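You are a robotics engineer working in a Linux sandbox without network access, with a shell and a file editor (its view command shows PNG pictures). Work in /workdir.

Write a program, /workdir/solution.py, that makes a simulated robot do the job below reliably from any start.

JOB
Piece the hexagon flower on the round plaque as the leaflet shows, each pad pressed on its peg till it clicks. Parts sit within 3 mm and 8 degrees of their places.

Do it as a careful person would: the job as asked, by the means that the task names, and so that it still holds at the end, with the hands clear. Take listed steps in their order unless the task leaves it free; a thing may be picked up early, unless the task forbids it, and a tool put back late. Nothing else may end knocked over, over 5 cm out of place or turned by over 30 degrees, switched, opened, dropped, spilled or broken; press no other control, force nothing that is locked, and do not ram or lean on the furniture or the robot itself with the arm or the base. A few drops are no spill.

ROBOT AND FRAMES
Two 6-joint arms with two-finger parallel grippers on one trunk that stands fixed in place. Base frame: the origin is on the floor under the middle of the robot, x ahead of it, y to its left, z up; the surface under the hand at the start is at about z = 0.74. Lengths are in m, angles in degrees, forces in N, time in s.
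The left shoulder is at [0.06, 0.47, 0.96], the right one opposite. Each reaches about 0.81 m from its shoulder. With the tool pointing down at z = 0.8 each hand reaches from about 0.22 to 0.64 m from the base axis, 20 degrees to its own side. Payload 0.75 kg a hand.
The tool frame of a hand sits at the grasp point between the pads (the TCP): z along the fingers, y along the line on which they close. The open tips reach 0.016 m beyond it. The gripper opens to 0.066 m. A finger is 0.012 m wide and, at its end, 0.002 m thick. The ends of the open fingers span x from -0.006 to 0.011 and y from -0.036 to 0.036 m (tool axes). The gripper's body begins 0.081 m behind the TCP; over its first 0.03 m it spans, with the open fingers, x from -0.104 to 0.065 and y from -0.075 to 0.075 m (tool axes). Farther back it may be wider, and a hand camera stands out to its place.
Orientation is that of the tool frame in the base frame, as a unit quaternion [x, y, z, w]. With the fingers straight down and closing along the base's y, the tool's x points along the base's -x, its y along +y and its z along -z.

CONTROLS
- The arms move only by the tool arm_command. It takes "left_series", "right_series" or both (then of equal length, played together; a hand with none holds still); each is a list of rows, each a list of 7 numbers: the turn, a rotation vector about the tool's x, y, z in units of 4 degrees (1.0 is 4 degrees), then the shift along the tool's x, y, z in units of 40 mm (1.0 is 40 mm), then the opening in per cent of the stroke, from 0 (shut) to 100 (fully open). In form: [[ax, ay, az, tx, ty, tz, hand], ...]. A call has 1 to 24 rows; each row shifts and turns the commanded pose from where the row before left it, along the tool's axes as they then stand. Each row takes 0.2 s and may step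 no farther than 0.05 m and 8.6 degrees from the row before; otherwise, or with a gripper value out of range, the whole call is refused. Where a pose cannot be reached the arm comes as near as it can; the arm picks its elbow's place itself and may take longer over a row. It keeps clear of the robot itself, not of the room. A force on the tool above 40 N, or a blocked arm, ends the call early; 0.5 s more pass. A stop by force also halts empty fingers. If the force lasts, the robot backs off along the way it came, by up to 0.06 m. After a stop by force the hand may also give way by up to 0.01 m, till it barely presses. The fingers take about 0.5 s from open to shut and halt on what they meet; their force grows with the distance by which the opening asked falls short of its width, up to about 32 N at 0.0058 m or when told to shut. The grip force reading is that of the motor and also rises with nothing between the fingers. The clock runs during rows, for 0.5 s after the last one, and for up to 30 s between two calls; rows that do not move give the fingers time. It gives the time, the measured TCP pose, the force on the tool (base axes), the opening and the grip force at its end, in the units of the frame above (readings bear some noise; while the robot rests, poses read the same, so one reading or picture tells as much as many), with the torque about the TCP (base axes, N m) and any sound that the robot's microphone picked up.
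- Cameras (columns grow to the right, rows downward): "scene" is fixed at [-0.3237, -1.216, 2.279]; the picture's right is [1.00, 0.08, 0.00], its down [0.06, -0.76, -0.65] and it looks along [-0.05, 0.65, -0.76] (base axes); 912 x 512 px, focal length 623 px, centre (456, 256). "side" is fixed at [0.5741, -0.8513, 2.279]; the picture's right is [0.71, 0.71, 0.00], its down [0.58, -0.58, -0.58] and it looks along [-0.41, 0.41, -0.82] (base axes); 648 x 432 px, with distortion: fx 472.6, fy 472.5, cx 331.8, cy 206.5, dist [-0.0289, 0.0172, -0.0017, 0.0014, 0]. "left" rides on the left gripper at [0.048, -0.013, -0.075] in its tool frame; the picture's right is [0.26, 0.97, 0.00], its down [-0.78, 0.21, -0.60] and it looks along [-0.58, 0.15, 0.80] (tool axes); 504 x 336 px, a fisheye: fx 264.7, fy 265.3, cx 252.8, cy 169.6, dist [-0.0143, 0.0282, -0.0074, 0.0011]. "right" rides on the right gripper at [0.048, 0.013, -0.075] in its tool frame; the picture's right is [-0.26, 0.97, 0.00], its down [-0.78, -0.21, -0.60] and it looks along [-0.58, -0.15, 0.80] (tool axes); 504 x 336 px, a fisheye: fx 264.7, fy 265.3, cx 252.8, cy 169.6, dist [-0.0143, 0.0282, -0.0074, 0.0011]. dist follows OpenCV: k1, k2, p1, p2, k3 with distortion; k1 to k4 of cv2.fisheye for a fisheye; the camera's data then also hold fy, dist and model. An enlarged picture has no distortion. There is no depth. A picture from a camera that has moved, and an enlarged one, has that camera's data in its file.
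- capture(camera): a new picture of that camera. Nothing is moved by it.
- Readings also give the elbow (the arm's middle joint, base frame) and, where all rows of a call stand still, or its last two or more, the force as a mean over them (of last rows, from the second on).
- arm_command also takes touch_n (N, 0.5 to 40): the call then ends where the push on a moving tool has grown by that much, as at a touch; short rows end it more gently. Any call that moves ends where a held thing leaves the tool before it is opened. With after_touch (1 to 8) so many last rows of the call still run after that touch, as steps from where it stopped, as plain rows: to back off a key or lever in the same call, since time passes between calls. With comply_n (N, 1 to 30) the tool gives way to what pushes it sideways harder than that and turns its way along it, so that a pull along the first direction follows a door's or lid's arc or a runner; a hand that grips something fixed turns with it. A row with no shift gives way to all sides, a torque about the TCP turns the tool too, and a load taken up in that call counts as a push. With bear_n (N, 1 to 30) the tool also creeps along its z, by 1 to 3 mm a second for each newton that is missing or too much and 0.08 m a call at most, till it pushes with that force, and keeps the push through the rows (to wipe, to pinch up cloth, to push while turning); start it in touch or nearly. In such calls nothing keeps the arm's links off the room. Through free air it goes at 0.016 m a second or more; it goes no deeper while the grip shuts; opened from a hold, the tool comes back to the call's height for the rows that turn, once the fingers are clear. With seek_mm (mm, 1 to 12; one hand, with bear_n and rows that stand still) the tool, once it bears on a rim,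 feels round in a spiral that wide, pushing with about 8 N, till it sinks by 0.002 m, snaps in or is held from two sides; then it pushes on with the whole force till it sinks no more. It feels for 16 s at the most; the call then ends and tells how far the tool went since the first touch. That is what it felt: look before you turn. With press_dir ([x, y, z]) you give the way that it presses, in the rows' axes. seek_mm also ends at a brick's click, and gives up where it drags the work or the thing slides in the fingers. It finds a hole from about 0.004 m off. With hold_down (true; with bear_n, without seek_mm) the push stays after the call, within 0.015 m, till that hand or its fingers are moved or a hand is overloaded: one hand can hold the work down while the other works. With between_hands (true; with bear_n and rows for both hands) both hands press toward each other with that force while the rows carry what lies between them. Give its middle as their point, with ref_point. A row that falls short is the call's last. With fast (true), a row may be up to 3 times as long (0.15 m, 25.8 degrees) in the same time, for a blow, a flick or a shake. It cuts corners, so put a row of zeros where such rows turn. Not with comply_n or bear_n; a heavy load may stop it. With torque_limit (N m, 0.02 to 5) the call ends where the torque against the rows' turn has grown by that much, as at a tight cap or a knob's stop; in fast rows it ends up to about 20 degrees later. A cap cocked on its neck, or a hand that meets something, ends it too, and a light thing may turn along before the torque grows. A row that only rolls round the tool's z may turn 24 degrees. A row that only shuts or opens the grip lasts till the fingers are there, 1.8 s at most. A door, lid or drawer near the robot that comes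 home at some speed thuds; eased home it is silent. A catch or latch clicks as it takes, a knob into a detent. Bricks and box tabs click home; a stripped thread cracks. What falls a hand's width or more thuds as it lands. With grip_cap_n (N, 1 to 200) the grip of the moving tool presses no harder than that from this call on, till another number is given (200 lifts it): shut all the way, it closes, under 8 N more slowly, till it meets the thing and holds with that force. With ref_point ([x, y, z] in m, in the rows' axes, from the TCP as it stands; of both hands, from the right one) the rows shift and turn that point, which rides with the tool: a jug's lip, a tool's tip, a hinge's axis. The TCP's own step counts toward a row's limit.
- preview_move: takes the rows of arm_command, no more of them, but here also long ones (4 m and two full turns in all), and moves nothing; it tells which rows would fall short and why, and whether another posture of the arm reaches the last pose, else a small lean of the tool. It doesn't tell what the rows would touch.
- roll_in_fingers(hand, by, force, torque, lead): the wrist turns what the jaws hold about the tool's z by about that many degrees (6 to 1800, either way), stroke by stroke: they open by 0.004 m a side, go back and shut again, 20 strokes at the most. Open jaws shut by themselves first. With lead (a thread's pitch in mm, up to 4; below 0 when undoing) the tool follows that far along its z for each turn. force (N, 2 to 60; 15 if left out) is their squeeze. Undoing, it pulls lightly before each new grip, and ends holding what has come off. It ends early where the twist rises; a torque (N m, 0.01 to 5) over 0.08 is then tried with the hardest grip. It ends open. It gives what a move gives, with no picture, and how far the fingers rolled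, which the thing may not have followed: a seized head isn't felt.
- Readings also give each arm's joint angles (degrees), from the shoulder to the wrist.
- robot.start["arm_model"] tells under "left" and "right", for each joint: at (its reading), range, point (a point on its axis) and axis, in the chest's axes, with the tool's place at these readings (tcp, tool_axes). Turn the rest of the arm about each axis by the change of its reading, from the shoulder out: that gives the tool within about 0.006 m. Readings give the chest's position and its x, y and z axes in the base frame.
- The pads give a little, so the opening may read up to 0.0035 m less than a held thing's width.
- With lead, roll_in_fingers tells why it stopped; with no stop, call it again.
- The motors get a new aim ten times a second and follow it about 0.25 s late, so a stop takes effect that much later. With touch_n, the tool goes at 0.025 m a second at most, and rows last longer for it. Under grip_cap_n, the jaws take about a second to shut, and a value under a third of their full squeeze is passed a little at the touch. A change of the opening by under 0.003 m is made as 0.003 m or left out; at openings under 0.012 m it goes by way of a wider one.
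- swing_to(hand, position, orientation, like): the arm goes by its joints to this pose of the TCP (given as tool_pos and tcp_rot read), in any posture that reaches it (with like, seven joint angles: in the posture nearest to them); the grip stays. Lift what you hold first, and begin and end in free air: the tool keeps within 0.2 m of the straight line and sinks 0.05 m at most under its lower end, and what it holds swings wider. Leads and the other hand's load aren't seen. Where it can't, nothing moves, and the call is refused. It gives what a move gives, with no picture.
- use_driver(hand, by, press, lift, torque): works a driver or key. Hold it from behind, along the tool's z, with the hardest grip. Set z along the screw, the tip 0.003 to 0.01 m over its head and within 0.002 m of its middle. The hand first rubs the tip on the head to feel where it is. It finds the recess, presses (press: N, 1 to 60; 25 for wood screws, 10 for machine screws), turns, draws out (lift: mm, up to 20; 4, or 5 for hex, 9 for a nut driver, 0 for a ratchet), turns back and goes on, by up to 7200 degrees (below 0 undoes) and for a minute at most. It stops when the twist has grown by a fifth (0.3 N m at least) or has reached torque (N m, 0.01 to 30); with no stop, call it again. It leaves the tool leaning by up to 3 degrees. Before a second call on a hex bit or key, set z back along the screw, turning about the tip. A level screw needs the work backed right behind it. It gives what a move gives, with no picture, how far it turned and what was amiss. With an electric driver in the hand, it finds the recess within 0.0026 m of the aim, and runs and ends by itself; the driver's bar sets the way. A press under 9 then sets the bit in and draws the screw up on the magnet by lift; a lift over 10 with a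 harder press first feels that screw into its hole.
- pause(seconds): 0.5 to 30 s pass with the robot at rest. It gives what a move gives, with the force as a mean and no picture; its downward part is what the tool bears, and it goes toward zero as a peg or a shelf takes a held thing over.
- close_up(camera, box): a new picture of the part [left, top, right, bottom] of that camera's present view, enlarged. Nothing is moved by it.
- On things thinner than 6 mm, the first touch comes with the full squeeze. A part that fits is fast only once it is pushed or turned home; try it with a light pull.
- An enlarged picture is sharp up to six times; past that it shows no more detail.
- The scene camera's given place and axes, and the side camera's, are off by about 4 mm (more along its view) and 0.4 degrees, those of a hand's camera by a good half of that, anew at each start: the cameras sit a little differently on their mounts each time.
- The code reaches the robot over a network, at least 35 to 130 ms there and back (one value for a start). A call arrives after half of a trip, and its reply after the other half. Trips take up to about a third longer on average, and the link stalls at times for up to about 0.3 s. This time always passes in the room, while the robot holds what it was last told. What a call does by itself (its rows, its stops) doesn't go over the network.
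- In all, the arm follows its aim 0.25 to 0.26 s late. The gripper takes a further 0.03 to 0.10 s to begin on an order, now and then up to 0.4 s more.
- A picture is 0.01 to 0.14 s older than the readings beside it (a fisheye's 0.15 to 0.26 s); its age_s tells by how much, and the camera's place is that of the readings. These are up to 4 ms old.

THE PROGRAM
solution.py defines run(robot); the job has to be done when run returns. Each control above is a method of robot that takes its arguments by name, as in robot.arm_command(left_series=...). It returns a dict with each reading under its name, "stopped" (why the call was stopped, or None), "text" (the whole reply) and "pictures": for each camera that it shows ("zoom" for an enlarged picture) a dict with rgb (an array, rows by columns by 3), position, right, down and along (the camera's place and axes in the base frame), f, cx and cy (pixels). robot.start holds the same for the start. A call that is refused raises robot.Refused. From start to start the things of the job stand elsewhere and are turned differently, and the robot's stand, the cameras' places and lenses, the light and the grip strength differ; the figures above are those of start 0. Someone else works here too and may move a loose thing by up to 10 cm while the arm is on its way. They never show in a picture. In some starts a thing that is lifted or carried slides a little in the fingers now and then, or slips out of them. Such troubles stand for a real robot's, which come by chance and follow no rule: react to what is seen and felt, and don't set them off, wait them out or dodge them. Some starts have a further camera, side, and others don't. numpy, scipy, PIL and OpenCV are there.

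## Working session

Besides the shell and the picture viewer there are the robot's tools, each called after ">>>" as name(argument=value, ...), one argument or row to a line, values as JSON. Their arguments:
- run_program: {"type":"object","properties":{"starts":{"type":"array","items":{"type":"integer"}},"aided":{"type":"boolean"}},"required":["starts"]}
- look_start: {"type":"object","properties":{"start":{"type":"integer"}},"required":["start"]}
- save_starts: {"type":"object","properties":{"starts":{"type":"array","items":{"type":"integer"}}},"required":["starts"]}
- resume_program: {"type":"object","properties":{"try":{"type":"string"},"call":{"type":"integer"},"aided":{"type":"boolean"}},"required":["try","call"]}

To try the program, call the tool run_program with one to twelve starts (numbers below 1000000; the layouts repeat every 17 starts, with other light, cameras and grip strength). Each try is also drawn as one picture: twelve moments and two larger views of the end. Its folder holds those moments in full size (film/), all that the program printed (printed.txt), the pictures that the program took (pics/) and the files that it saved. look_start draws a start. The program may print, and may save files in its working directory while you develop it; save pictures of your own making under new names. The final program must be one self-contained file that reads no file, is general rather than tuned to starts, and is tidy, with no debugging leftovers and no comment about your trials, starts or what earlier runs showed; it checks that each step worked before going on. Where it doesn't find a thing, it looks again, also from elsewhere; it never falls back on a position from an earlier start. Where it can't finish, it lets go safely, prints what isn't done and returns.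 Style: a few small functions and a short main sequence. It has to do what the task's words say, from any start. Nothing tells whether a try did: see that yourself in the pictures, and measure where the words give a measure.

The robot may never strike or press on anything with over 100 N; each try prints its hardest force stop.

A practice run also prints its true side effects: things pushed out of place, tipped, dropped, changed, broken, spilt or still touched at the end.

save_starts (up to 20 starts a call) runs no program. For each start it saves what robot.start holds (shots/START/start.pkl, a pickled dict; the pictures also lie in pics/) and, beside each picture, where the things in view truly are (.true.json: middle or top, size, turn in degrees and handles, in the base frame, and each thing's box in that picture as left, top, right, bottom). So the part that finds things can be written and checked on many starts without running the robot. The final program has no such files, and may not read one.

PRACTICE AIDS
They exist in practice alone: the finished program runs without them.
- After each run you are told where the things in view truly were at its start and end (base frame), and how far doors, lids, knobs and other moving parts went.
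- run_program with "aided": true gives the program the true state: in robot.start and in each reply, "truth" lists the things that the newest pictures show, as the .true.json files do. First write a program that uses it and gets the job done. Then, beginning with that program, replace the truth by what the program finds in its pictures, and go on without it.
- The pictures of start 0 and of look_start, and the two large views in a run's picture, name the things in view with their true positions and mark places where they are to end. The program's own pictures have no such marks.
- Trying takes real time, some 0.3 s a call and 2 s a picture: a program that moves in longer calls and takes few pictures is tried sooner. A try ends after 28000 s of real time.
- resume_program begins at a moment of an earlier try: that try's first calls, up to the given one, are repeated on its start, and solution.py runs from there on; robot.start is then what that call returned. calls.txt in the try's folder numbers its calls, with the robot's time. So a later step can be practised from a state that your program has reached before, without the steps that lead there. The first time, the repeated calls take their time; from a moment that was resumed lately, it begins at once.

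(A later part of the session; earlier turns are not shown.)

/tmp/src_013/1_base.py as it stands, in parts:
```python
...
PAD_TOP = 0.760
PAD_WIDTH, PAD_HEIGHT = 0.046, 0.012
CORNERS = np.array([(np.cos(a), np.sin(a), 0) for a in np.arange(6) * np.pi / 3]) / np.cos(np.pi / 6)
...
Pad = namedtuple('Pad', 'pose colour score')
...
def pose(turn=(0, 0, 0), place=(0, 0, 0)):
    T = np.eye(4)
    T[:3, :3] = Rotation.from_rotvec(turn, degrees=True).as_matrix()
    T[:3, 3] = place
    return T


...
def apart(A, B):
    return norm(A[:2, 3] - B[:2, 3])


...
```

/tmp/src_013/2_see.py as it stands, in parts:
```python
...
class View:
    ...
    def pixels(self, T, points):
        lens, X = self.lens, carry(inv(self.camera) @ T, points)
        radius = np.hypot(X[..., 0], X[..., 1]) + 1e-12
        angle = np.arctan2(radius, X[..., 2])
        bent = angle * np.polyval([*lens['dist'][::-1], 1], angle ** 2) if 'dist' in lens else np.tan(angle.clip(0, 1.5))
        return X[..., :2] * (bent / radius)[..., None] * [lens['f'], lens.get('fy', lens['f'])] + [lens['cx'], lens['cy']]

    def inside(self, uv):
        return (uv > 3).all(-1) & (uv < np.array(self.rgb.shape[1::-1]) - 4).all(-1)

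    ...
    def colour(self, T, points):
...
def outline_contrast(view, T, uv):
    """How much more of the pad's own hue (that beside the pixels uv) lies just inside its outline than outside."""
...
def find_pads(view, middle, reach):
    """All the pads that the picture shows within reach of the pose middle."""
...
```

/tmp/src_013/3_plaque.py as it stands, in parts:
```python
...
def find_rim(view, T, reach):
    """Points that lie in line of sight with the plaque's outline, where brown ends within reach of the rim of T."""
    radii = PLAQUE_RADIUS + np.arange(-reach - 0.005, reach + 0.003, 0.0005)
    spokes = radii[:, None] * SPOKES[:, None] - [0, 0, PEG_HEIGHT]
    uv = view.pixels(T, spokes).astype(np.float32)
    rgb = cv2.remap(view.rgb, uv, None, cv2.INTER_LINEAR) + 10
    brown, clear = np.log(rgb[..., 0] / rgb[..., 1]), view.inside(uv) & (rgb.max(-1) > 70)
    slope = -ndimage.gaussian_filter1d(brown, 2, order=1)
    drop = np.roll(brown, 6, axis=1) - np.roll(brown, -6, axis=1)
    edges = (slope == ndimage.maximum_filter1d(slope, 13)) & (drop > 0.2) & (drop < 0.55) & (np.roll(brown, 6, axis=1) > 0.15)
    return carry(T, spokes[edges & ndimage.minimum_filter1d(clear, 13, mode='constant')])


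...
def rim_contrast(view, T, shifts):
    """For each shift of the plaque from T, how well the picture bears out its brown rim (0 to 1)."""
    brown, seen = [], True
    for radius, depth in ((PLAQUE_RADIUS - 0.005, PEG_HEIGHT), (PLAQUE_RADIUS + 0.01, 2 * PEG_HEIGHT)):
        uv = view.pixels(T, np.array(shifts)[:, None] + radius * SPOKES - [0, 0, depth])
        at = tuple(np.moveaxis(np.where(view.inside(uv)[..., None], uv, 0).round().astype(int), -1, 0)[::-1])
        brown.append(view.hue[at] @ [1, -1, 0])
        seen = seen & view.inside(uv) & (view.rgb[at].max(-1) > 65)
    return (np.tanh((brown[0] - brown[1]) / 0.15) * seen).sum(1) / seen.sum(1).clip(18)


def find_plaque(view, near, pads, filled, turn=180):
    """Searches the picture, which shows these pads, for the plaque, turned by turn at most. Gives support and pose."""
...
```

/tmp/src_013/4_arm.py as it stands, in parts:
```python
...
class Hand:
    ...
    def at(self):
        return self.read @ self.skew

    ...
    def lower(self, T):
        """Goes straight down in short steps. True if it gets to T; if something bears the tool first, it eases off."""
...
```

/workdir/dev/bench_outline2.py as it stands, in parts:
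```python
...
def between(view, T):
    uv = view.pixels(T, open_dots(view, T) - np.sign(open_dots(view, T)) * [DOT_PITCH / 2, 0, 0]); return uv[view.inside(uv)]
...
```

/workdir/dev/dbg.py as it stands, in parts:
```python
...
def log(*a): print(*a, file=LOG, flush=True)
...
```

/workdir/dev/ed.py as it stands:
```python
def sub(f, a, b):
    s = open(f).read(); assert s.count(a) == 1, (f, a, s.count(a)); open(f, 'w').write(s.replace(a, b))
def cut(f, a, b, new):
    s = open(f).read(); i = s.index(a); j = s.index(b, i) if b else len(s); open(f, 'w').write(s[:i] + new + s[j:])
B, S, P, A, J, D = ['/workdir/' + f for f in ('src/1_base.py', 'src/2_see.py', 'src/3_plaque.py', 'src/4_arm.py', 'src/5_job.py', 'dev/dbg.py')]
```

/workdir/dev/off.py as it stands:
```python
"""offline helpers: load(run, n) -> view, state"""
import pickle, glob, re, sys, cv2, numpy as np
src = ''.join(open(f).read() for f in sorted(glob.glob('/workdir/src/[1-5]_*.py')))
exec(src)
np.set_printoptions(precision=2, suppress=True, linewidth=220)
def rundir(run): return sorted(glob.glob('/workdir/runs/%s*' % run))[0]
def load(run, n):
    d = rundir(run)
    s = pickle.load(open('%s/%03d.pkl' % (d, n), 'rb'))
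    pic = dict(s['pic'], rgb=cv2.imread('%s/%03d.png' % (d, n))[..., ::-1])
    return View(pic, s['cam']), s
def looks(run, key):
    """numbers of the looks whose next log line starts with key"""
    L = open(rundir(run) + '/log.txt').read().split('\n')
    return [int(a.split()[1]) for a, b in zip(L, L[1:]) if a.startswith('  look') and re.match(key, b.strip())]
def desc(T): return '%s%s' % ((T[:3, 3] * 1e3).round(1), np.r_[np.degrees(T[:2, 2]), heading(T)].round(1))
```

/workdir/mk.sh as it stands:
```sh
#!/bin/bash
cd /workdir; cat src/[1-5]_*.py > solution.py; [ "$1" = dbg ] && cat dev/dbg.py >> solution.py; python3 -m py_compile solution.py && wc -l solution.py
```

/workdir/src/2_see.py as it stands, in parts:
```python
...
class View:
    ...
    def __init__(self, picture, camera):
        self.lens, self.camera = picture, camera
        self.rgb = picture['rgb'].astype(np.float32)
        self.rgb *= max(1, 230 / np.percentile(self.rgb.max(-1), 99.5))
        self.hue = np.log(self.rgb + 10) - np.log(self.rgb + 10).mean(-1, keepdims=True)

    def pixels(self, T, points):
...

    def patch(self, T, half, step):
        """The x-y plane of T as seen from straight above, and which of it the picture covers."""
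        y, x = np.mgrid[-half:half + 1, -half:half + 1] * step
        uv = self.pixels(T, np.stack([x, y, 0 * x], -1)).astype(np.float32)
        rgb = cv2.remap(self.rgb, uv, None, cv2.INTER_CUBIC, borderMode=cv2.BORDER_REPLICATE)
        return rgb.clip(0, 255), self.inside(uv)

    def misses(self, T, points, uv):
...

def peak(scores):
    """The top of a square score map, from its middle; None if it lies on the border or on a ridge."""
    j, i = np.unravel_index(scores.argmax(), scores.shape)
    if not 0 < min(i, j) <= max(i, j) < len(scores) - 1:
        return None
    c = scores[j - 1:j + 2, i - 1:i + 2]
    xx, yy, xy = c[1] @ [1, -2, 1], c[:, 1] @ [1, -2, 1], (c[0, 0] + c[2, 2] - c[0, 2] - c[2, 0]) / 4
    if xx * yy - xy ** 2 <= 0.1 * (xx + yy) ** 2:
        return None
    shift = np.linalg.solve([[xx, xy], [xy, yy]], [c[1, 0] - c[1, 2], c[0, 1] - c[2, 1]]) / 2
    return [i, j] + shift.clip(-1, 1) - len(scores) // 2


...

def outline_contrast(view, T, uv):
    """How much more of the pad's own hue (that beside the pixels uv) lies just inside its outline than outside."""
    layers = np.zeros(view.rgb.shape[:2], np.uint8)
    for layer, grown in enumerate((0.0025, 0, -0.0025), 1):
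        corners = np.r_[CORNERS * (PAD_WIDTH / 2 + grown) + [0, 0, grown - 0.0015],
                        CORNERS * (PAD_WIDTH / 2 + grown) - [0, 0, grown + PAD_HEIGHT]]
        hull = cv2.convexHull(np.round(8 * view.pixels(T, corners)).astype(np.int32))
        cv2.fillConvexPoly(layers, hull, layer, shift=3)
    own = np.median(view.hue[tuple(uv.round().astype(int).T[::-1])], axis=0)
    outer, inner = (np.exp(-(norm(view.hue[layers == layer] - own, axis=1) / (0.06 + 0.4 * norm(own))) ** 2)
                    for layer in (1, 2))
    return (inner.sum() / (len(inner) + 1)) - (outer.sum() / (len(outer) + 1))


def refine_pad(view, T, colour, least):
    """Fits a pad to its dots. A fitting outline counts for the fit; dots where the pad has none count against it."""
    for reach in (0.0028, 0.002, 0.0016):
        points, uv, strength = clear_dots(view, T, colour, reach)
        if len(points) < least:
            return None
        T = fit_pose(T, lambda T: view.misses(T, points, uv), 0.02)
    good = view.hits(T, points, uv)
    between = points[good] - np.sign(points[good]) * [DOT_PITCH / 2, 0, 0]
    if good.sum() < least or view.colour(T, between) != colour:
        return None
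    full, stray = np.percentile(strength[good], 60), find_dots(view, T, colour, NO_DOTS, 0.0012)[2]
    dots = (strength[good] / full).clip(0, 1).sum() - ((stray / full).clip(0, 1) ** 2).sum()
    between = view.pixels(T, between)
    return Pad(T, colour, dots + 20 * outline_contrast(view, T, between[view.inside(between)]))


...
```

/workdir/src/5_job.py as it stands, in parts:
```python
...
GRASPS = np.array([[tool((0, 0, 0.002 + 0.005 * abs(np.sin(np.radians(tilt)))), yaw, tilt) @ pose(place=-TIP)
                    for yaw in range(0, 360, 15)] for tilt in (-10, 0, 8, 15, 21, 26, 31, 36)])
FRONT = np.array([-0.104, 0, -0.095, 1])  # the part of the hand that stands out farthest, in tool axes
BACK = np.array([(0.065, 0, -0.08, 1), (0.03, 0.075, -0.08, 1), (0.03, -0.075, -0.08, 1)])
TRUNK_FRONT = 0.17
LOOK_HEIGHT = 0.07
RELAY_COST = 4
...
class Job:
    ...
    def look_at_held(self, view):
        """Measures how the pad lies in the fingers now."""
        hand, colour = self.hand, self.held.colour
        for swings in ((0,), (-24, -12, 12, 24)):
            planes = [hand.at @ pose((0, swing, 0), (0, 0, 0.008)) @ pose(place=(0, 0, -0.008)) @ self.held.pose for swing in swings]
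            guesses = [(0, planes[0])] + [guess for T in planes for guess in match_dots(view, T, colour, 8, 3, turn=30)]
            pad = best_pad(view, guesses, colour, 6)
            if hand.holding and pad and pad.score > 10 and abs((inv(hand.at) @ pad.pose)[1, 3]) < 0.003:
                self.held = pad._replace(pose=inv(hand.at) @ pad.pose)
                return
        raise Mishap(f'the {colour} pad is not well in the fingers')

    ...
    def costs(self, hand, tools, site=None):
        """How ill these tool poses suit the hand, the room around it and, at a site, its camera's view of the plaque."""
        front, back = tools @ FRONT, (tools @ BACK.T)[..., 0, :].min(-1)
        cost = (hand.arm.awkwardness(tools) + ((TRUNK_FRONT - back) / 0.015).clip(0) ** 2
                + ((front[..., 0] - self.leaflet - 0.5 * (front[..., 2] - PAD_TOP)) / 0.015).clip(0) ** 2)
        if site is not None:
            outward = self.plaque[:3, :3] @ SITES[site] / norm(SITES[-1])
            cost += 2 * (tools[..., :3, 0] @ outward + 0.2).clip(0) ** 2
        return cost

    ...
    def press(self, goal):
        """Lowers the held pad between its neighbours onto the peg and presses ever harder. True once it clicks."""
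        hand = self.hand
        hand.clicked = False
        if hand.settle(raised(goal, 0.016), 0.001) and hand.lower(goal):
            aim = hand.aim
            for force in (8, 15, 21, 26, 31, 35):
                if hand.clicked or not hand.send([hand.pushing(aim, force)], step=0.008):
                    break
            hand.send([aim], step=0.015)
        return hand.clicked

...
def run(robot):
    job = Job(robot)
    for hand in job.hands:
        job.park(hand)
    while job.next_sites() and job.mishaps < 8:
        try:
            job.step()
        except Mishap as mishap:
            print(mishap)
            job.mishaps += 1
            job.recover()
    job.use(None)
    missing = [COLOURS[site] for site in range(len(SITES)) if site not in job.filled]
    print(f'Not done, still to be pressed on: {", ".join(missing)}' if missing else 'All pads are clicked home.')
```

```bash
cd /workdir; cat > /tmp/ed1.py <<'EOF'
exec(open('/workdir/dev/ed.py').read())
cut(S, 'def outline_contrast', 'def refine_pad', '''def outline_score(view, T, uv):
    """How well a pad's outline at T runs along edges that have the pad's own hue (that at the pixels uv) inside."""
    corners = view.pixels(T, np.concatenate([CORNERS * PAD_WIDTH / 2 - [0, 0, down] for down in (0.0015, PAD_HEIGHT)]))
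    ends = cv2.convexHull(corners.astype(np.float32))[:, 0]
    sides = np.roll(ends, -1, axis=0) - ends
    lengths, lines = norm(sides, axis=1), np.linspace(ends, ends + sides, 14)[1:-1]
    out = sides[:, ::-1] * [1, -1] / lengths[:, None] * 0.0009 * view.lens['f'] / norm(T[:3, 3] - view.camera[:3, 3])
    inner, outer, own = view.sample(lines - out), view.sample(lines + out), np.median(hue(view.sample([uv]))[0], axis=0)
    alike = [np.exp(-(norm(hue(rgb) - own, axis=-1) / (0.06 + 0.4 * norm(own))) ** 2).mean(0) for rgb in (inner, outer)]
    edges = np.tanh(norm(np.median(np.log((inner + 15) / (outer + 15)), axis=0), axis=1) / 0.3)
    return np.average(20 * (alike[0] - alike[1]) + 30 * (edges - 0.6), weights=lengths)


''')
sub(S, '''    between = view.pixels(T, between)
    return Pad(T, colour, dots + 20 * outline_contrast(view, T, between[view.inside(between)]))''', '''    return Pad(T, colour, dots + outline_score(view, T, view.pixels(T, between)))''')
sub(S, '''        self.hue = np.log(self.rgb + 10) - np.log(self.rgb + 10).mean(-1, keepdims=True)
''', '')
sub(S, '''    def patch(self, T, half, step):
        """The x-y plane of T as seen from straight above, and which of it the picture covers."""
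        y, x = np.mgrid[-half:half + 1, -half:half + 1] * step
        uv = self.pixels(T, np.stack([x, y, 0 * x], -1)).astype(np.float32)
        rgb = cv2.remap(self.rgb, uv, None, cv2.INTER_CUBIC, borderMode=cv2.BORDER_REPLICATE)
        return rgb.clip(0, 255), self.inside(uv)
''', '''    def sample(self, uv, how=cv2.INTER_LINEAR):
        """The colours at a table of pixels."""
        return cv2.remap(self.rgb, np.float32(uv), None, how, borderMode=cv2.BORDER_REPLICATE).clip(0, 255)

    def patch(self, T, half, step):
        """The x-y plane of T as seen from straight above, and which of it the picture covers."""
        y, x = np.mgrid[-half:half + 1, -half:half + 1] * step
        uv = self.pixels(T, np.stack([x, y, 0 * x], -1))
        return self.sample(uv, cv2.INTER_CUBIC), self.inside(uv)
''')
sub(S, '''def peak(scores):''', '''def hue(rgb):
    return np.log(rgb + 10) - np.log(rgb + 10).mean(-1, keepdims=True)


def peak(scores):''')
sub(P, '''    uv = view.pixels(T, spokes).astype(np.float32)
    rgb = cv2.remap(view.rgb, uv, None, cv2.INTER_LINEAR) + 10
    brown, clear = np.log(rgb[..., 0] / rgb[..., 1]), view.inside(uv) & (rgb.max(-1) > 70)
''', '''    uv = view.pixels(T, spokes)
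    rgb = view.sample(uv)
    brown, clear = hue(rgb) @ [1, -1, 0], view.inside(uv) & (rgb.max(-1) > 60)
''')
sub(P, '''        at = tuple(np.moveaxis(np.where(view.inside(uv)[..., None], uv, 0).round().astype(int), -1, 0)[::-1])
        brown.append(view.hue[at] @ [1, -1, 0])
        seen = seen & view.inside(uv) & (view.rgb[at].max(-1) > 65)
''', '''        rgb = view.sample(uv)
        brown.append(hue(rgb) @ [1, -1, 0])
        seen = seen & view.inside(uv) & (rgb.max(-1) > 65)
''')
sub(J, 'pad.score > 10 and', 'pad.score > 9 and')
EOF
python3 /tmp/ed1.py; grep -n "\.hue" src/*.py; cat dev/surv.py; cat dev/bench_plaque.py; grep -c SURVEY runs/013_*/log.txt
```

```text
"""surv.py run first last: what find_pads / find_plaque give on survey looks"""
exec(open('/workdir/dev/off.py').read())
import time
def middle_of(s):
    at = s['at']; side = 1 if s['cam'] is not None and s.get('side', 0) else 0
    out = -at[:3, 0] * [1, 1, 0]; out /= norm(out)
    return pose(place=(*(at[:2, 3] + 0.1 * out[:2]), PAD_TOP))
if __name__ == '__main__':
    run = sys.argv[1]
    for n in range(int(sys.argv[2]), int(sys.argv[3]) + 1):
        v, s = load(run, n); m = middle_of(s); t = time.time()
        pads = find_pads(v, m, 0.28)
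        t1 = time.time()
        if len(pads) > 2:
            up = np.median([p.pose[:3, 2] for p in pads], axis=0); pivot = s['at'][:3, 3]
            fix = pose(np.degrees(np.cross(up / norm(up), [0, 0, 1])), pivot) @ pose(place=-pivot)
            v.camera = fix @ v.camera; pads = [p._replace(pose=fix @ p.pose) for p in pads]
        sup, T = find_plaque(v, m, pads, s['filled'])
        print(n, 'plaque', sup, T is not None and desc(T), 't %.1f %.1f' % (t1 - t, time.time() - t1))
        for p in pads:
            if p.score < 24: print('     ', p.colour, '%.0f' % p.score, desc(p.pose), 'lean %.0f' % lean(p.pose))
import os; os.environ['OMP_NUM_THREADS'] = os.environ['OPENBLAS_NUM_THREADS'] = '1'
exec(open('/workdir/dev/off.py').read())
from multiprocessing import Pool
import time
cv2.setNumThreads(1)
SUP = []
_sp = settle_plaque
def settle_plaque(*a):
    r = _sp(*a); SUP.append(r); return r
def one(k):
    v, s = load(*k); filled = s['filled']; rng = np.random.default_rng(k[1]); SUP.clear(); t = time.time()
    T = locate_plaque(v, s['plaque'], filled); t = time.time() - t
    ref = SUP[-1]; out = [k, len(filled), t, ref[0]]
    tip = s['at'][:3, 3]; site = np.argmin(norm((carry(ref[1], SITES) - tip)[:, :2], axis=1))
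    P = pose(rng.normal(0, 2, 3), tip + rng.normal(0, 0.005, 3)) @ pose(place=-tip) @ ref[1]
    SUP.clear(); locate_plaque(v, P, filled)
    for sup, Q in (SUP[0], SUP[-1]): out += [sup, 1e3 * norm(carry(Q, SITES[site]) - carry(ref[1], SITES[site])) if Q is not None else 99]
    return out
keys = [(r, n) for r in sys.argv[2:] for n in looks(r, "plaque|RECOVER Mishap\\('the plaque")][::int(sys.argv[1])]
with Pool(2) as p: out = p.map(one, keys, 4)
A = np.array([o[1:] for o in out])
print(len(A), 'time', A[:, 1].mean(), 'ref support', np.percentile(A[:, 2], [0, 2, 5, 10, 25, 50, 75]))
print('quick wrong supports', np.sort(A[A[:, 4] > 1.5, 3])[-12:], 'quick right', (A[:, 4] <= 1.5).mean())
print('err pct', np.percentile(A[:, 6], [50, 90, 97]))
for o in out:
    if o[3] < 45 or o[7] > 1.2: print(o[0], np.array(o[1:]))
runs/013_start0/log.txt:1
runs/013_start12/log.txt:5
runs/013_start14/log.txt:1
runs/013_start21/log.txt:2
runs/013_start33/log.txt:1
runs/013_start5/log.txt:2
runs/013_start7/log.txt:1
runs/013_start8/log.txt:1
```

```bash
cd /workdir; cat > dev/cmp_survey.py <<'EOF'
"""cmp_survey.py srcdir out: find_pads/find_plaque on all survey looks of run 013"""
import os, sys; os.environ['OMP_NUM_THREADS'] = os.environ['OPENBLAS_NUM_THREADS'] = '1'
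exec(open('/workdir/dev/off.py').read().replace('/workdir/src', sys.argv[1]))
cv2.setNumThreads(1)
keys = []
for run in sys.argv[3:]:
    L = open(rundir(run) + '/log.txt').read().split('\n')
    for i, l in enumerate(L):
        if l.startswith('SURVEY'):
            n = [int(x.split()[1]) for x in L[:i] if x.startswith('  look')][-1]; keys += [(run, k, n) for k in range(n - 19, n + 1)]
out = {}
for run, n, last in keys:
    v, s = load(run, n); at = s['at']; o = -at[:3, 0] * [1, 1, 0]; o /= norm(o)
    m = pose(place=(*(at[:2, 3] + 0.1 * o[:2]), PAD_TOP)); pads = find_pads(v, m, 0.28)
    if len(pads) > 2:
        up = np.median([p.pose[:3, 2] for p in pads], axis=0); pivot = at[:3, 3]
        fix = pose(np.degrees(np.cross(up / norm(up), [0, 0, 1])), pivot) @ pose(place=-pivot)
        v.camera = fix @ v.camera; pads = [p._replace(pose=fix @ p.pose) for p in pads]
    out[run, last, n] = ([tuple(p) for p in pads], *find_plaque(v, m, pads, s['filled']), len(s['filled']))
pickle.dump(out, open(sys.argv[2], 'wb'))
EOF
ls /tmp/src_013; R="013_start12 013_start21 013_start5 013_start8 013_start14 013_start0 013_start7"
(time python3 dev/cmp_survey.py /tmp/src_013 /tmp/s_old.pkl $R) 2>&1 | grep real & (time python3 dev/cmp_survey.py /workdir/src /tmp/s_new.pkl $R) 2>&1 | tail -5; wait
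```

```text
1_base.py
2_see.py
3_plaque.py
4_arm.py
5_job.py
Still running in the background as job /tmp/bash_jobs.1000/8b48ff19fcfd (pid 6474).
```

```bash
cd /workdir; for r in 013_start33 013_start12 013_start21 013_start0 013_start5 013_start7 013_start8 013_start14; do echo $r; grep -B3 -A2 "PRESS False" runs/$r/log.txt | grep -v "look\|^--" | cut -c1-170; done 2>&1 | head -170
```

```text
013_start33
    held 18 [ 5.5 -0.  18.9][ -5.6   0.6 135.2] change [-0.   0.   0.1][ 0.2  0.  -0. ]
      settle n=2 [ 0.8 -0.4  0.2] 0.8 deg  
      lower False 0.8,12.2 0.3,9.6 0.6,7.5 1.9,5.4 1.6,5.0 1.6,4.6 1.2,4.2
    PRESS False off [ 0.2 -0.9  1.8]
    held 18 [ 4.8  0.2 18.1][-24.7  -0.8 132.2] change [ 0.1  0.  -0.1][-0.1 -0.4  0.3]
      settle n=2 [-0.5  0.  -1.3] 1.4 deg  
      lower False 0.9,13.1 1.5,10.7 0.1,6.9 0.6,4.5 0.6,4.4 0.5,4.2 0.6,4.3
    PRESS False off [-0.5 -0.1  1.6]
    PERCH seen off [ 0.1 -0.1  1.7] turn [ 1.   0.2 -0.2] plaque moved [-0.4 -0.3 -0.5]
    held 16 [ 4.7  0.  18.2][-24.1  -0.4 132.4] change [ 0.  -0.   0.2][-0.9 -0.3  0.1]
      settle n=2 [ 0.  -0.7  0.6] 0.8 deg  
      lower False 1.9,13.5 0.8,9.0 1.5,6.4 1.2,5.6 1.1,5.3 1.2,5.2
    PRESS False off [-1.  -0.6  3.4]
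    PERCH seen off [-0.6 -0.2  2.6] turn [ 0.3 -0.7  0.1] plaque moved [-0.4 -0.3  0.2]
    held 16 [ 4.2 -0.4 18.5][-28.3   1.5 -63.7] change [ 0.1 -0.2  0.2][-0.  -0.  -0.1]
      settle n=4 [ 0.1 -0.5 -3.1] 0.7 deg  
      lower False 0.4,12.3 0.4,8.1 1.0,5.6 1.0,5.3 0.9,5.2 1.6,5.0
    PRESS False off [0.1 0.7 4.5]
    PERCH seen off [0.4 0.6 4.1] turn [-1.7  0.2  0.1] plaque moved [-0.1  0.1  0.3]
    held 20 [ 3.3 -0.1 18.4][-12.1   0.2  75.7] change [-0.   0.1 -0. ][-0.4 -0.8 -0.1]
      settle n=2 [-0.7 -0.4 -0.2] 1.5 deg  
      lower False 1.2,13.6 2.2,7.2 1.2,5.3 1.1,4.9 1.1,4.8 1.4,4.3
    PRESS False off [ 0.2 -0.6  2. ]
    PERCH seen off [ 0.2 -0.8  2. ] turn [0.9 0.9 0.1] plaque moved [-0.2  0.3  0.2]
    held 19 [ 3.2 -0.2 18.1][-10.1   0.6  75.6] change [-0.   0.1  0.1][ 0.2  0.1 -0.1]
      settle n=2 [ 0.1 -0.9  0.7] 0.5 deg  
      lower False 2.1,12.7 1.1,7.3 0.9,5.6 0.8,5.4 0.9,5.2 1.4,4.6
    PRESS False off [ 0.6 -1.1  3.4]
    PERCH seen off [ 0.4 -0.7  2.8] turn [1.9 1.3 0.4] plaque moved [-0.1  0.4  0.3]
013_start12
    held 13 [ 4.  -0.1 18.9][ -25.     0.1 -146.8] change [ 0.1 -0.  -0. ][ 0.1  0.2 -0.3]
      settle n=2 [ 0.4  0.7 -0.3] 0.9 deg  
      lower False 3.3,10.0 0.6,7.3 2.1,8.4 2.3,8.3 2.3,8.3
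    PRESS False off [0.6 0.3 6.6]
    PERCH seen off [0.7 0.8 7.3] turn [-1.1 -0.1  0.4] plaque moved [ 0.4 -0.3 -0.2]
    held 19 [ 1.8  0.4 17.4][ -0.6  -0.9 164.8] change [ 0.   0.3 -1.3][ 4.7 -2.7  1.2]
      settle n=2 [ -0.7   0.4 -11.2] 0.2 deg  F6.1,-10.8 F0.8,-11.2
      lower False 0.7,4.5 0.9,4.4 0.9,4.2
    PRESS False off [-1.3  1.1  4.2]
    PERCH seen off [-1.8 -0.5  4.3] turn [ 0.5  0.9 -0.1] plaque moved [ 0.8  1.8 -0.9]
    held 21 [ 3.7 -0.2 18.3][-14.9   0.5 164.7] change [ 0.1  0.  -0.1][-0.2  0.1  0. ]
      settle n=3 [ 0.6 -1.1 -3.9] 0.5 deg  
      lower False 1.3,11.1 1.1,4.3 1.0,4.2 1.0,4.1 1.5,3.8
    PRESS False off [0.3 0.2 3.5]
    PERCH seen off [-0.1  0.   3.5] turn [-0.9 -0.5 -0.2] plaque moved [0.4 0.  0.2]
    held 12 [ 7.4 -0.  19.1][ -34.7    0.1 -127.6] change [-0.1 -0.   0.1][ 0.1 -0.1  0.2]
      settle n=4 [ 0.8  1.3 -1.3] 0.4 deg  
      lower False 1.1,11.9 0.5,8.8 0.7,5.4 0.6,4.4 0.6,4.5 1.2,4.3
    PRESS False off [ 0.4 -0.3  3.2]
    PERCH seen off [-0.1  0.2  2.9] turn [-1.2  1.2  0.2] plaque moved [ 0.4 -0.3 -0. ]
    held 14 [ 4.7 -0.  18.5][-24.    1.1 117.6] change [ 0.1 -0.2 -0.2][-0.2  0.1 -0. ]
      settle n=2 [ 0.5 -0.6  0.1] 0.8 deg  
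      lower False 0.5,12.3 0.4,8.9 0.9,5.1 1.1,4.8 1.3,4.5 1.6,4.1
    PRESS False off [0.9 0.1 3.5]
    PERCH seen off [ 0.2 -0.5  3.3] turn [2.2 1.3 0.1] plaque moved [0.3 0.7 0.5]
    held 20 [ 4.5  0.1 18.7][-15.1   0.  163.9] change [-0.1  0.1  0.1][ 0.3 -0.4  0.2]
      settle n=1 [-0.7  0.2 -0.7] 0.7 deg  
      lower False 2.3,10.2 0.4,8.0 1.3,6.3 2.0,5.9 2.3,6.0 2.2,6.0
    PRESS False off [ 1.8 -1.3  6.1]
    PERCH seen off [ 1.3 -1.9  6.1] turn [ 0.5 -0.4 -0.3] plaque moved [0.2 0.6 0. ]
    held 24 [ 2.1  0.1 17.2][ 10.6  -0.1 -99.9] change [-0.1 -0.1  0.4][ 0.4 -0.7  0.3]
      settle n=1 [ 0.2 -0.3 -4.1] 0.9 deg  0.4,-4.1
      lower False 1.5,11.8 0.8,10.9 0.7,9.8
    PRESS False off [ 0.2 -0.4 10.4]
    PERCH seen off [ 0.2 -0.4 10.7] turn [-0.7 -0.6  0.2] plaque moved [0.1 0.  0.1]
    held 16 [ 5.   0.  19.2][ -19.4   -1.  -133.4] change [0.1 0.  0. ][-0.3 -0.3 -0.1]
      settle n=2 [-0.2  0.7  0.9] 0.7 deg  
      lower False 1.2,12.7 2.3,6.5 1.6,5.3 1.6,5.1 1.5,4.9 1.6,4.8
    PRESS False off [0.6 1.4 4.6]
    PERCH seen off [0.  0.5 4.7] turn [-1.4  0.4 -0.1] plaque moved [ 0.2  0.3 -0. ]
013_start21
    held 20 [ 4.2  0.1 23.2][ -6.7   0.8 134.6] change [ 0. -0.  0.][-0.1  0.2 -0. ]
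      settle n=3 [ 0.9 -0.4  0.1] 0.3 deg  
      lower False 2.5,11.1 0.1,9.5 0.4,5.2 1.0,4.4 1.8,3.9 2.1,3.7
    PRESS False off [ 1.1 -1.5  3.5]
    PERCH seen off [ 0.2 -0.4  3.1] turn [1.9 2.1 0.3] plaque moved [ 0.2 -0.1 -0.2]
    held 15 [ 6.3  0.1 18.1][-29.7  -0.2 179.9] change [-0.   0.  -0.1][ 0.3 -0.2 -0. ]
      settle n=1 [-1.   0.2 -0.2] 0.8 deg  
      lower False 2.7,8.1 0.8,6.4 0.9,5.4 1.0,5.5 1.3,5.4
    PRESS False off [ 0.5 -0.5  4.4]
    PERCH seen off [ 0.8 -1.3  3.1] turn [3.8 1.8 1. ] plaque moved [-0.2  0.4  0.1]
    held 14 [ 6.8  0.2 17.7][-32.5  -0.5 178.5] change [-0.  0. -0.][ 0.2  0.1 -0.1]
      settle n=2 [-0.6 -0.1 -3.4] 0.2 deg  
      lower False 1.0,8.5 0.4,5.8 0.5,5.8 1.0,5.6 1.3,5.6
    PRESS False off [ 0.7 -0.6  5.3]
    PERCH seen off [ 1.  -1.3  4.8] turn [1.  0.2 1.1] plaque moved [-0.2  0.1  0.5]
013_start0
    held 16 [ 2.3  0.2 17.6][ -7.8   1.4 -30.2] change [-0.1 -0.1 -0.8][-2.6  1.5  0.4]
      settle n=3 [ 0.6 -1.1 -8.8] 0.4 deg  F1.6,-8.1 1.3,-8.4 1.2,-8.8
      lower False 1.2,7.0 1.6,6.8 1.8,5.7
    PRESS False off [-0.9  1.1  5.3]
    PERCH seen off [-0.9  0.9  5.5] turn [-0.1  0.2  0.6] plaque moved [ 0.   0.2 -0.2]
    held 23 [ 3.3  0.2 18. ][ 0.6 -0.7 75.3] change [-0.   0.   0.1][ 0.3  0.3 -0. ]
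      settle n=3 [-0.4 -0.2 -2.1] 0.2 deg  
      lower False 0.9,10.0 1.1,6.3 1.5,5.3 1.9,5.1 2.2,5.0
    PRESS False off [ 1.  -0.4  4.7]
    PERCH seen off [ 0.6 -0.4  4.7] turn [ 0.7  0.5 -0.5] plaque moved [-0.   0.4  0.2]
    held 16 [ 3.8 -0.1 18.3][  -7.    -0.9 -135.1] change [-0.2 -0.1 -0.2][ 1.7  1.7 -0.1]
      settle n=6 [ 0.3 -1.6 -9.5] 0.6 deg  F4.3,-9.4 F3.3,-9.6 2.9,-9.7 2.1,-9.6 2.1,-9.6 1.6,-9.5
      lower False 0.6,6.9 1.3,7.0 1.7,6.2
    PRESS False off [-0.3 -1.6  6. ]
    PERCH seen off [-0.1 -1.8  6.3] turn [ 1.1  0.1 -0. ] plaque moved [0.2 0.  0.2]
013_start5
    held 20 [ 2.5  0.1 18.5][   0.8   -1.9 -150.8] change [-0.1  0.2 -0.8][2.9 1.3 0.6]
      settle n=2 [ 0.7  0.6 -9.3] 0.5 deg  F5.3,-9.3 F0.9,-9.3
      lower False 1.0,6.3 0.3,4.6 0.5,4.6 0.6,4.5 0.6,4.3
    PRESS False off [ 0.1 -0.1  3.9]
    PERCH seen off [1.1 0.5 4.9] turn [ 0.6  0.5 -0.3] plaque moved [-1.3 -0.4 -0.9]
    held 20 [ 4.6 -0.2 18.3][-13.1   1.  133.5] change [-0.1  0.2  0. ][ 0.3 -1.4  0.1]
      settle n=3 [  0.2  -0.7 -11.4] 0.6 deg  2.7,2.7 1.8,-2.3 F0.7,-11.4
      lower False 0.6,4.6 0.4,4.7 0.5,4.6
    PRESS False off [ 0.  -0.6  4.4]
    PERCH seen off [ 0.7 -0.3  4.3] turn [-0.   0.6 -0.4] plaque moved [-0.6 -0.4 -0.2]
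013_start7
    held 18 [ 3.5  0.  16.6][  1.4   2.  135.2] change [-0.   0.  -0.2][ 0.6 -1.   0.1]
      settle n=4 [-0.   0.3 -6.8] 0.8 deg  F1.0,-4.2 1.2,-6.8 1.7,-6.5 0.3,-6.8
      lower False 2.0,9.4 1.9,8.9 1.6,8.6
    PRESS False off [-1.4  1.6  8.8]
    PERCH seen off [-1.4  1.4  9.6] turn [-0.5 -1.1 -0.2] plaque moved [ 0.1  0.1 -0.1]
    held 19 [ 2.2  0.2 17.1][ 0.3 -1.1 75.2] change [ 0.  -0.1 -0.1][-0.3  0.6  0.1]
      settle n=3 [-0.2 -0.3 -1.2] 0.4 deg  
      lower False 0.6,12.8 0.6,8.3 1.4,5.2 1.4,5.1 0.9,4.6 0.7,4.2
    PRESS False off [0.2 0.2 3.7]
    PERCH seen off [0.3 0.  3.6] turn [0.2 0.1 0.2] plaque moved [-0.   0.2 -0.2]
013_start8
    held 19 [ 3.1  0.4 17.5][  -8.3   -2.3 -135.4] change [-0.4 -0.   0.3][1.4 0.6 0.4]
      settle n=1 [-0.2  0.3  0.9] 1.8 deg  
      lower False 0.7,14.5 1.0,9.9 1.0,6.2 1.2,5.5 1.2,5.4 1.5,5.0
    PRESS False off [-0.7  1.6  4.9]
    PERCH seen off [-0.2  1.4  4.1] turn [-1.7  0.1 -0.6] plaque moved [-0.5  0.4  0.4]
    held 19 [ 3.2  0.4 16.5][  -5.1   -2.9 -135.6] change [-0.1 -0.   1.1][-2.2 -4.   0.5]
      settle n=4 [-1.  -0.1 -2.6] 0.8 deg  
      lower False 0.6,10.5 2.7,10.3 2.6,10.0 2.3,9.9
    PRESS False off [-0.9  1.1  7.6]
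    PERCH seen off [-0.5  1.4  6.1] turn [-3.6 -2.1 -0.8] plaque moved [-0.1 -0.   0.1]
013_start14
    held 17 [ 4.2  0.5 18. ][  -6.6   -1.2 -150. ] change [-0.  -0.   0.1][-0.2  0.3 -0.1]
      settle n=2 [ 0.7 -0.6 -0.4] 0.9 deg  
      lower False 1.5,15.6 1.3,9.4 1.0,7.1 2.3,6.0 2.3,6.0 2.4,5.9
    PRESS False off [ 0.9 -0.1  5.9]
    PERCH seen off [ 1.6 -0.4  5.6] turn [-1.1  0.9  0.1] plaque moved [-0.  -0.   0.1]
    held 20 [ 3.5  0.2 18.6][ -14.3   -0.7 -164.8] change [-0.  -0.1 -0. ][ 0.1  0.5 -0.4]
      settle n=3 [-1.   0.3 -1.1] 1.3 deg  
      lower False 0.8,12.9 0.5,7.8 0.8,5.0 1.7,4.8 1.7,4.7 1.7,4.3
    PRESS False off [0.6 0.3 2.9]
    PERCH seen off [0.5 0.3 3.2] turn [ 0.6  1.3 -0.1] plaque moved [-0.1  0.2  0.1]
    held 20 [ 3.4  0.4 17.4][  -5.9   -1.3 -135.2] change [-0.  -0.1  0.2][-0.9  0.  -0.2]
      settle n=4 [-0.5  0.8 -3.1] 0.4 deg  
      lower False 0.9,10.5 0.6,7.7 1.0,5.7 1.0,5.3 0.7,5.0 0.8,4.8
    PRESS False off [0.5 0.  2.1]
    PERCH seen off [ 0.2 -0.2  2.2] turn [-0.6  0.7 -0.3] plaque moved [ 0.1  0.2 -0.1]
    held 19 [ 3.8  0.2 19.9][-18.3   0.7 104.3] change [ 0.1 -0.1  0. ][-0.2  0.3  0.2]
      settle n=3 [-1.   0.6 -7.5] 0.4 deg  4.2,5.3 F2.4,-6.5 1.2,-7.5
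      lower False 1.0,8.1 2.3,7.2 2.7,6.5
    PRESS False off [-0.4  0.4  3.3]
    PERCH seen off [-0.3  0.2  3.1] turn [-0.2 -0.   0.1] plaque moved [-0.4  0.2  0.8]
```

```bash
cd /workdir; cat > /tmp/ed2.py <<'EOF'
exec(open('/workdir/dev/ed.py').read())
sub(J, "for tilt in (-10, 0, 8, 15, 21, 26, 31, 36)])", "for tilt in (-18, -10, 0, 8, 15, 21, 26, 31, 36)])")
sub(J, """BACK = np.array([(0.065, 0, -0.08, 1), (0.03, 0.075, -0.08, 1), (0.03, -0.075, -0.08, 1)])
TRUNK_FRONT = 0.17
""", """BACK = np.array([(0.035, 0, -0.113, 1), (0.014, 0.051, -0.077, 1), (0.014, -0.051, -0.077, 1),
                 (-0.012, 0.052, -0.061, 1), (-0.012, -0.052, -0.061, 1)])  # the parts that come near the trunk
TRUNK_FRONT = 0.203  # the x that these parts should stay ahead of
""")
sub(J, "((TRUNK_FRONT - back) / 0.015)", "((TRUNK_FRONT - back) / 0.007)")
sub(J, "and hand.lower(goal):\n            aim", "and any(hand.lower(goal) for _ in range(3)):\n            aim")
sub(J, "job.mishaps < 8:", "job.mishaps < 14:")
EOF
python3 /tmp/ed2.py
```

```text
(no output)
```

```bash
sleep 200; cat /tmp/bash_jobs.1000/8b48ff19fcfd/stdout; ls -la /tmp/s_*.pkl; ps aux | grep cmp_survey | head -3
```

```text
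1_base.py
2_see.py
3_plaque.py
4_arm.py
5_job.py

real	22m30.642s
user	21m29.434s
sys	0m17.337s
real	23m32.887s
-rw-r--r-- 1 agent agent 177068 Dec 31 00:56 /tmp/s_new.pkl
-rw-r--r-- 1 agent agent 182681 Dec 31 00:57 /tmp/s_old.pkl
agent     6874  0.0  0.0   4320  2648 ?        S    00:57   0:00 grep cmp_survey
```

```bash
cd /workdir; cat > /tmp/c2.py <<'EOF'
exec(open('/workdir/dev/off.py').read())
O,N=(pickle.load(open('/tmp/s_%s.pkl'%k,'rb')) for k in ('old','new'))
groups=sorted({k[:2] for k in O})
for g in groups:
    ks=[k for k in O if k[:2]==g]; print(g,'filled',O[ks[0]][3])
    for name,D in (('old',O),('new',N)):
        sup=[int(D[k][1]) for k in ks if D[k][1]>20]; P=max((D[k] for k in ks),key=lambda d:d[1])[2]
        pads=sorted((Pad(*p) for k in ks for p in D[k][0]),key=lambda p:-p.score); uniq=[]
        for p in pads:
            if apart(p.pose,P)>0.145 and all(apart(p.pose,q.pose)>0.042 or p.colour!=q.colour for q in uniq): uniq.append(p)
        print('  ',name,'support',sup,'n',len(pads),'loose',len(uniq),'lowest',[(p.colour[0],int(p.score)) for p in uniq[-4:]])
EOF
python3 /tmp/c2.py
```

```text
('013_start0', 20) filled 0
   old support [28, 110, 70, 72, 92, 22, 90] n 79 loose 19 lowest [('r', 30), ('g', 29), ('g', 28), ('w', 24)]
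   new support [28, 110, 71, 72, 92, 22, 90] n 76 loose 19 lowest [('y', 38), ('g', 36), ('g', 36), ('w', 34)]
('013_start12', 20) filled 0
   old support [52, 49, 126, 48, 69, 34] n 74 loose 19 lowest [('y', 31), ('g', 30), ('w', 24), ('w', 17)]
   new support [23, 53, 49, 126, 48, 20, 69, 34] n 72 loose 19 lowest [('w', 38), ('y', 35), ('w', 34), ('w', 22)]
('013_start12', 141) filled 12
   old support [33, 184, 166, 269, 204, 189] n 46 loose 7 lowest [('g', 32), ('g', 31), ('g', 30), ('w', 18)]
   new support [183, 166, 269, 204, 189] n 41 loose 7 lowest [('g', 41), ('g', 40), ('g', 39), ('w', 26)]
('013_start12', 162) filled 12
   old support [241, 217, 213, 279, 45, 250] n 47 loose 7 lowest [('g', 34), ('g', 34), ('g', 34), ('w', 21)]
   new support [241, 216, 213, 279, 45, 251] n 47 loose 7 lowest [('g', 44), ('g', 43), ('g', 37), ('w', 26)]
('013_start12', 191) filled 12
   old support [188, 108, 267, 167, 195, 190] n 40 loose 7 lowest [('g', 34), ('g', 22), ('w', 19), ('g', 19)]
   new support [188, 108, 267, 168, 195, 190] n 40 loose 7 lowest [('g', 43), ('w', 27), ('g', 26), ('g', 16)]
('013_start12', 212) filled 12
   old support [106, 226, 162, 305, 99, 238, 112] n 55 loose 7 lowest [('g', 35), ('g', 33), ('g', 30), ('w', 18)]
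   new support [106, 226, 162, 305, 99, 238, 112] n 53 loose 7 lowest [('g', 44), ('g', 43), ('g', 41), ('w', 24)]
('013_start14', 20) filled 0
   old support [23, 34, 98, 108, 35, 27] n 74 loose 19 lowest [('g', 32), ('r', 30), ('r', 29), ('w', 23)]
   new support [23, 33, 98, 108, 35, 27] n 72 loose 19 lowest [('y', 41), ('r', 39), ('r', 38), ('w', 28)]
('013_start21', 20) filled 0
   old support [93, 105, 24, 106, 55] n 79 loose 20 lowest [('w', 29), ('w', 26), ('r', 21), ('w', 14)]
   new support [26, 93, 105, 24, 106, 55] n 75 loose 20 lowest [('w', 33), ('y', 33), ('w', 22), ('r', 20)]
('013_start21', 99) filled 11
   old support [76, 59, 278, 128, 26, 221, 35] n 47 loose 8 lowest [('g', 32), ('g', 31), ('w', 26), ('w', 15)]
   new support [76, 59, 278, 128, 26, 221, 35] n 46 loose 8 lowest [('g', 39), ('g', 38), ('w', 37), ('w', 24)]
('013_start5', 20) filled 0
   old support [73, 83, 115, 76, 21, 105, 27] n 81 loose 19 lowest [('w', 30), ('g', 28), ('w', 27), ('w', 26)]
   new support [77, 84, 115, 76, 21, 105, 27] n 79 loose 19 lowest [('g', 36), ('w', 35), ('w', 33), ('w', 32)]
('013_start5', 104) filled 11
   old support [74, 197, 101, 174, 291, 75] n 55 loose 8 lowest [('g', 33), ('g', 32), ('g', 31), ('g', 30)]
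   new support [74, 197, 101, 174, 291, 75] n 54 loose 8 lowest [('g', 43), ('g', 42), ('g', 41), ('g', 38)]
('013_start7', 20) filled 0
   old support [50, 98, 52, 46, 96, 46, 91] n 82 loose 19 lowest [('w', 31), ('g', 29), ('w', 26), ('w', 25)]
   new support [24, 60, 98, 47, 46, 96, 46, 91] n 78 loose 19 lowest [('g', 38), ('w', 37), ('w', 35), ('y', 35)]
('013_start8', 20) filled 0
   old support [28, 114, 88, 118, 77] n 80 loose 19 lowest [('w', 31), ('r', 30), ('w', 29), ('w', 24)]
   new support [28, 114, 88, 118, 77] n 77 loose 19 lowest [('g', 40), ('w', 39), ('w', 36), ('y', 35)]
```

```bash
cd /workdir; ./mk.sh dbg; rm -rf /tmp/src_015; cp -r src /tmp/src_015
```

```text
1062 solution.py
```

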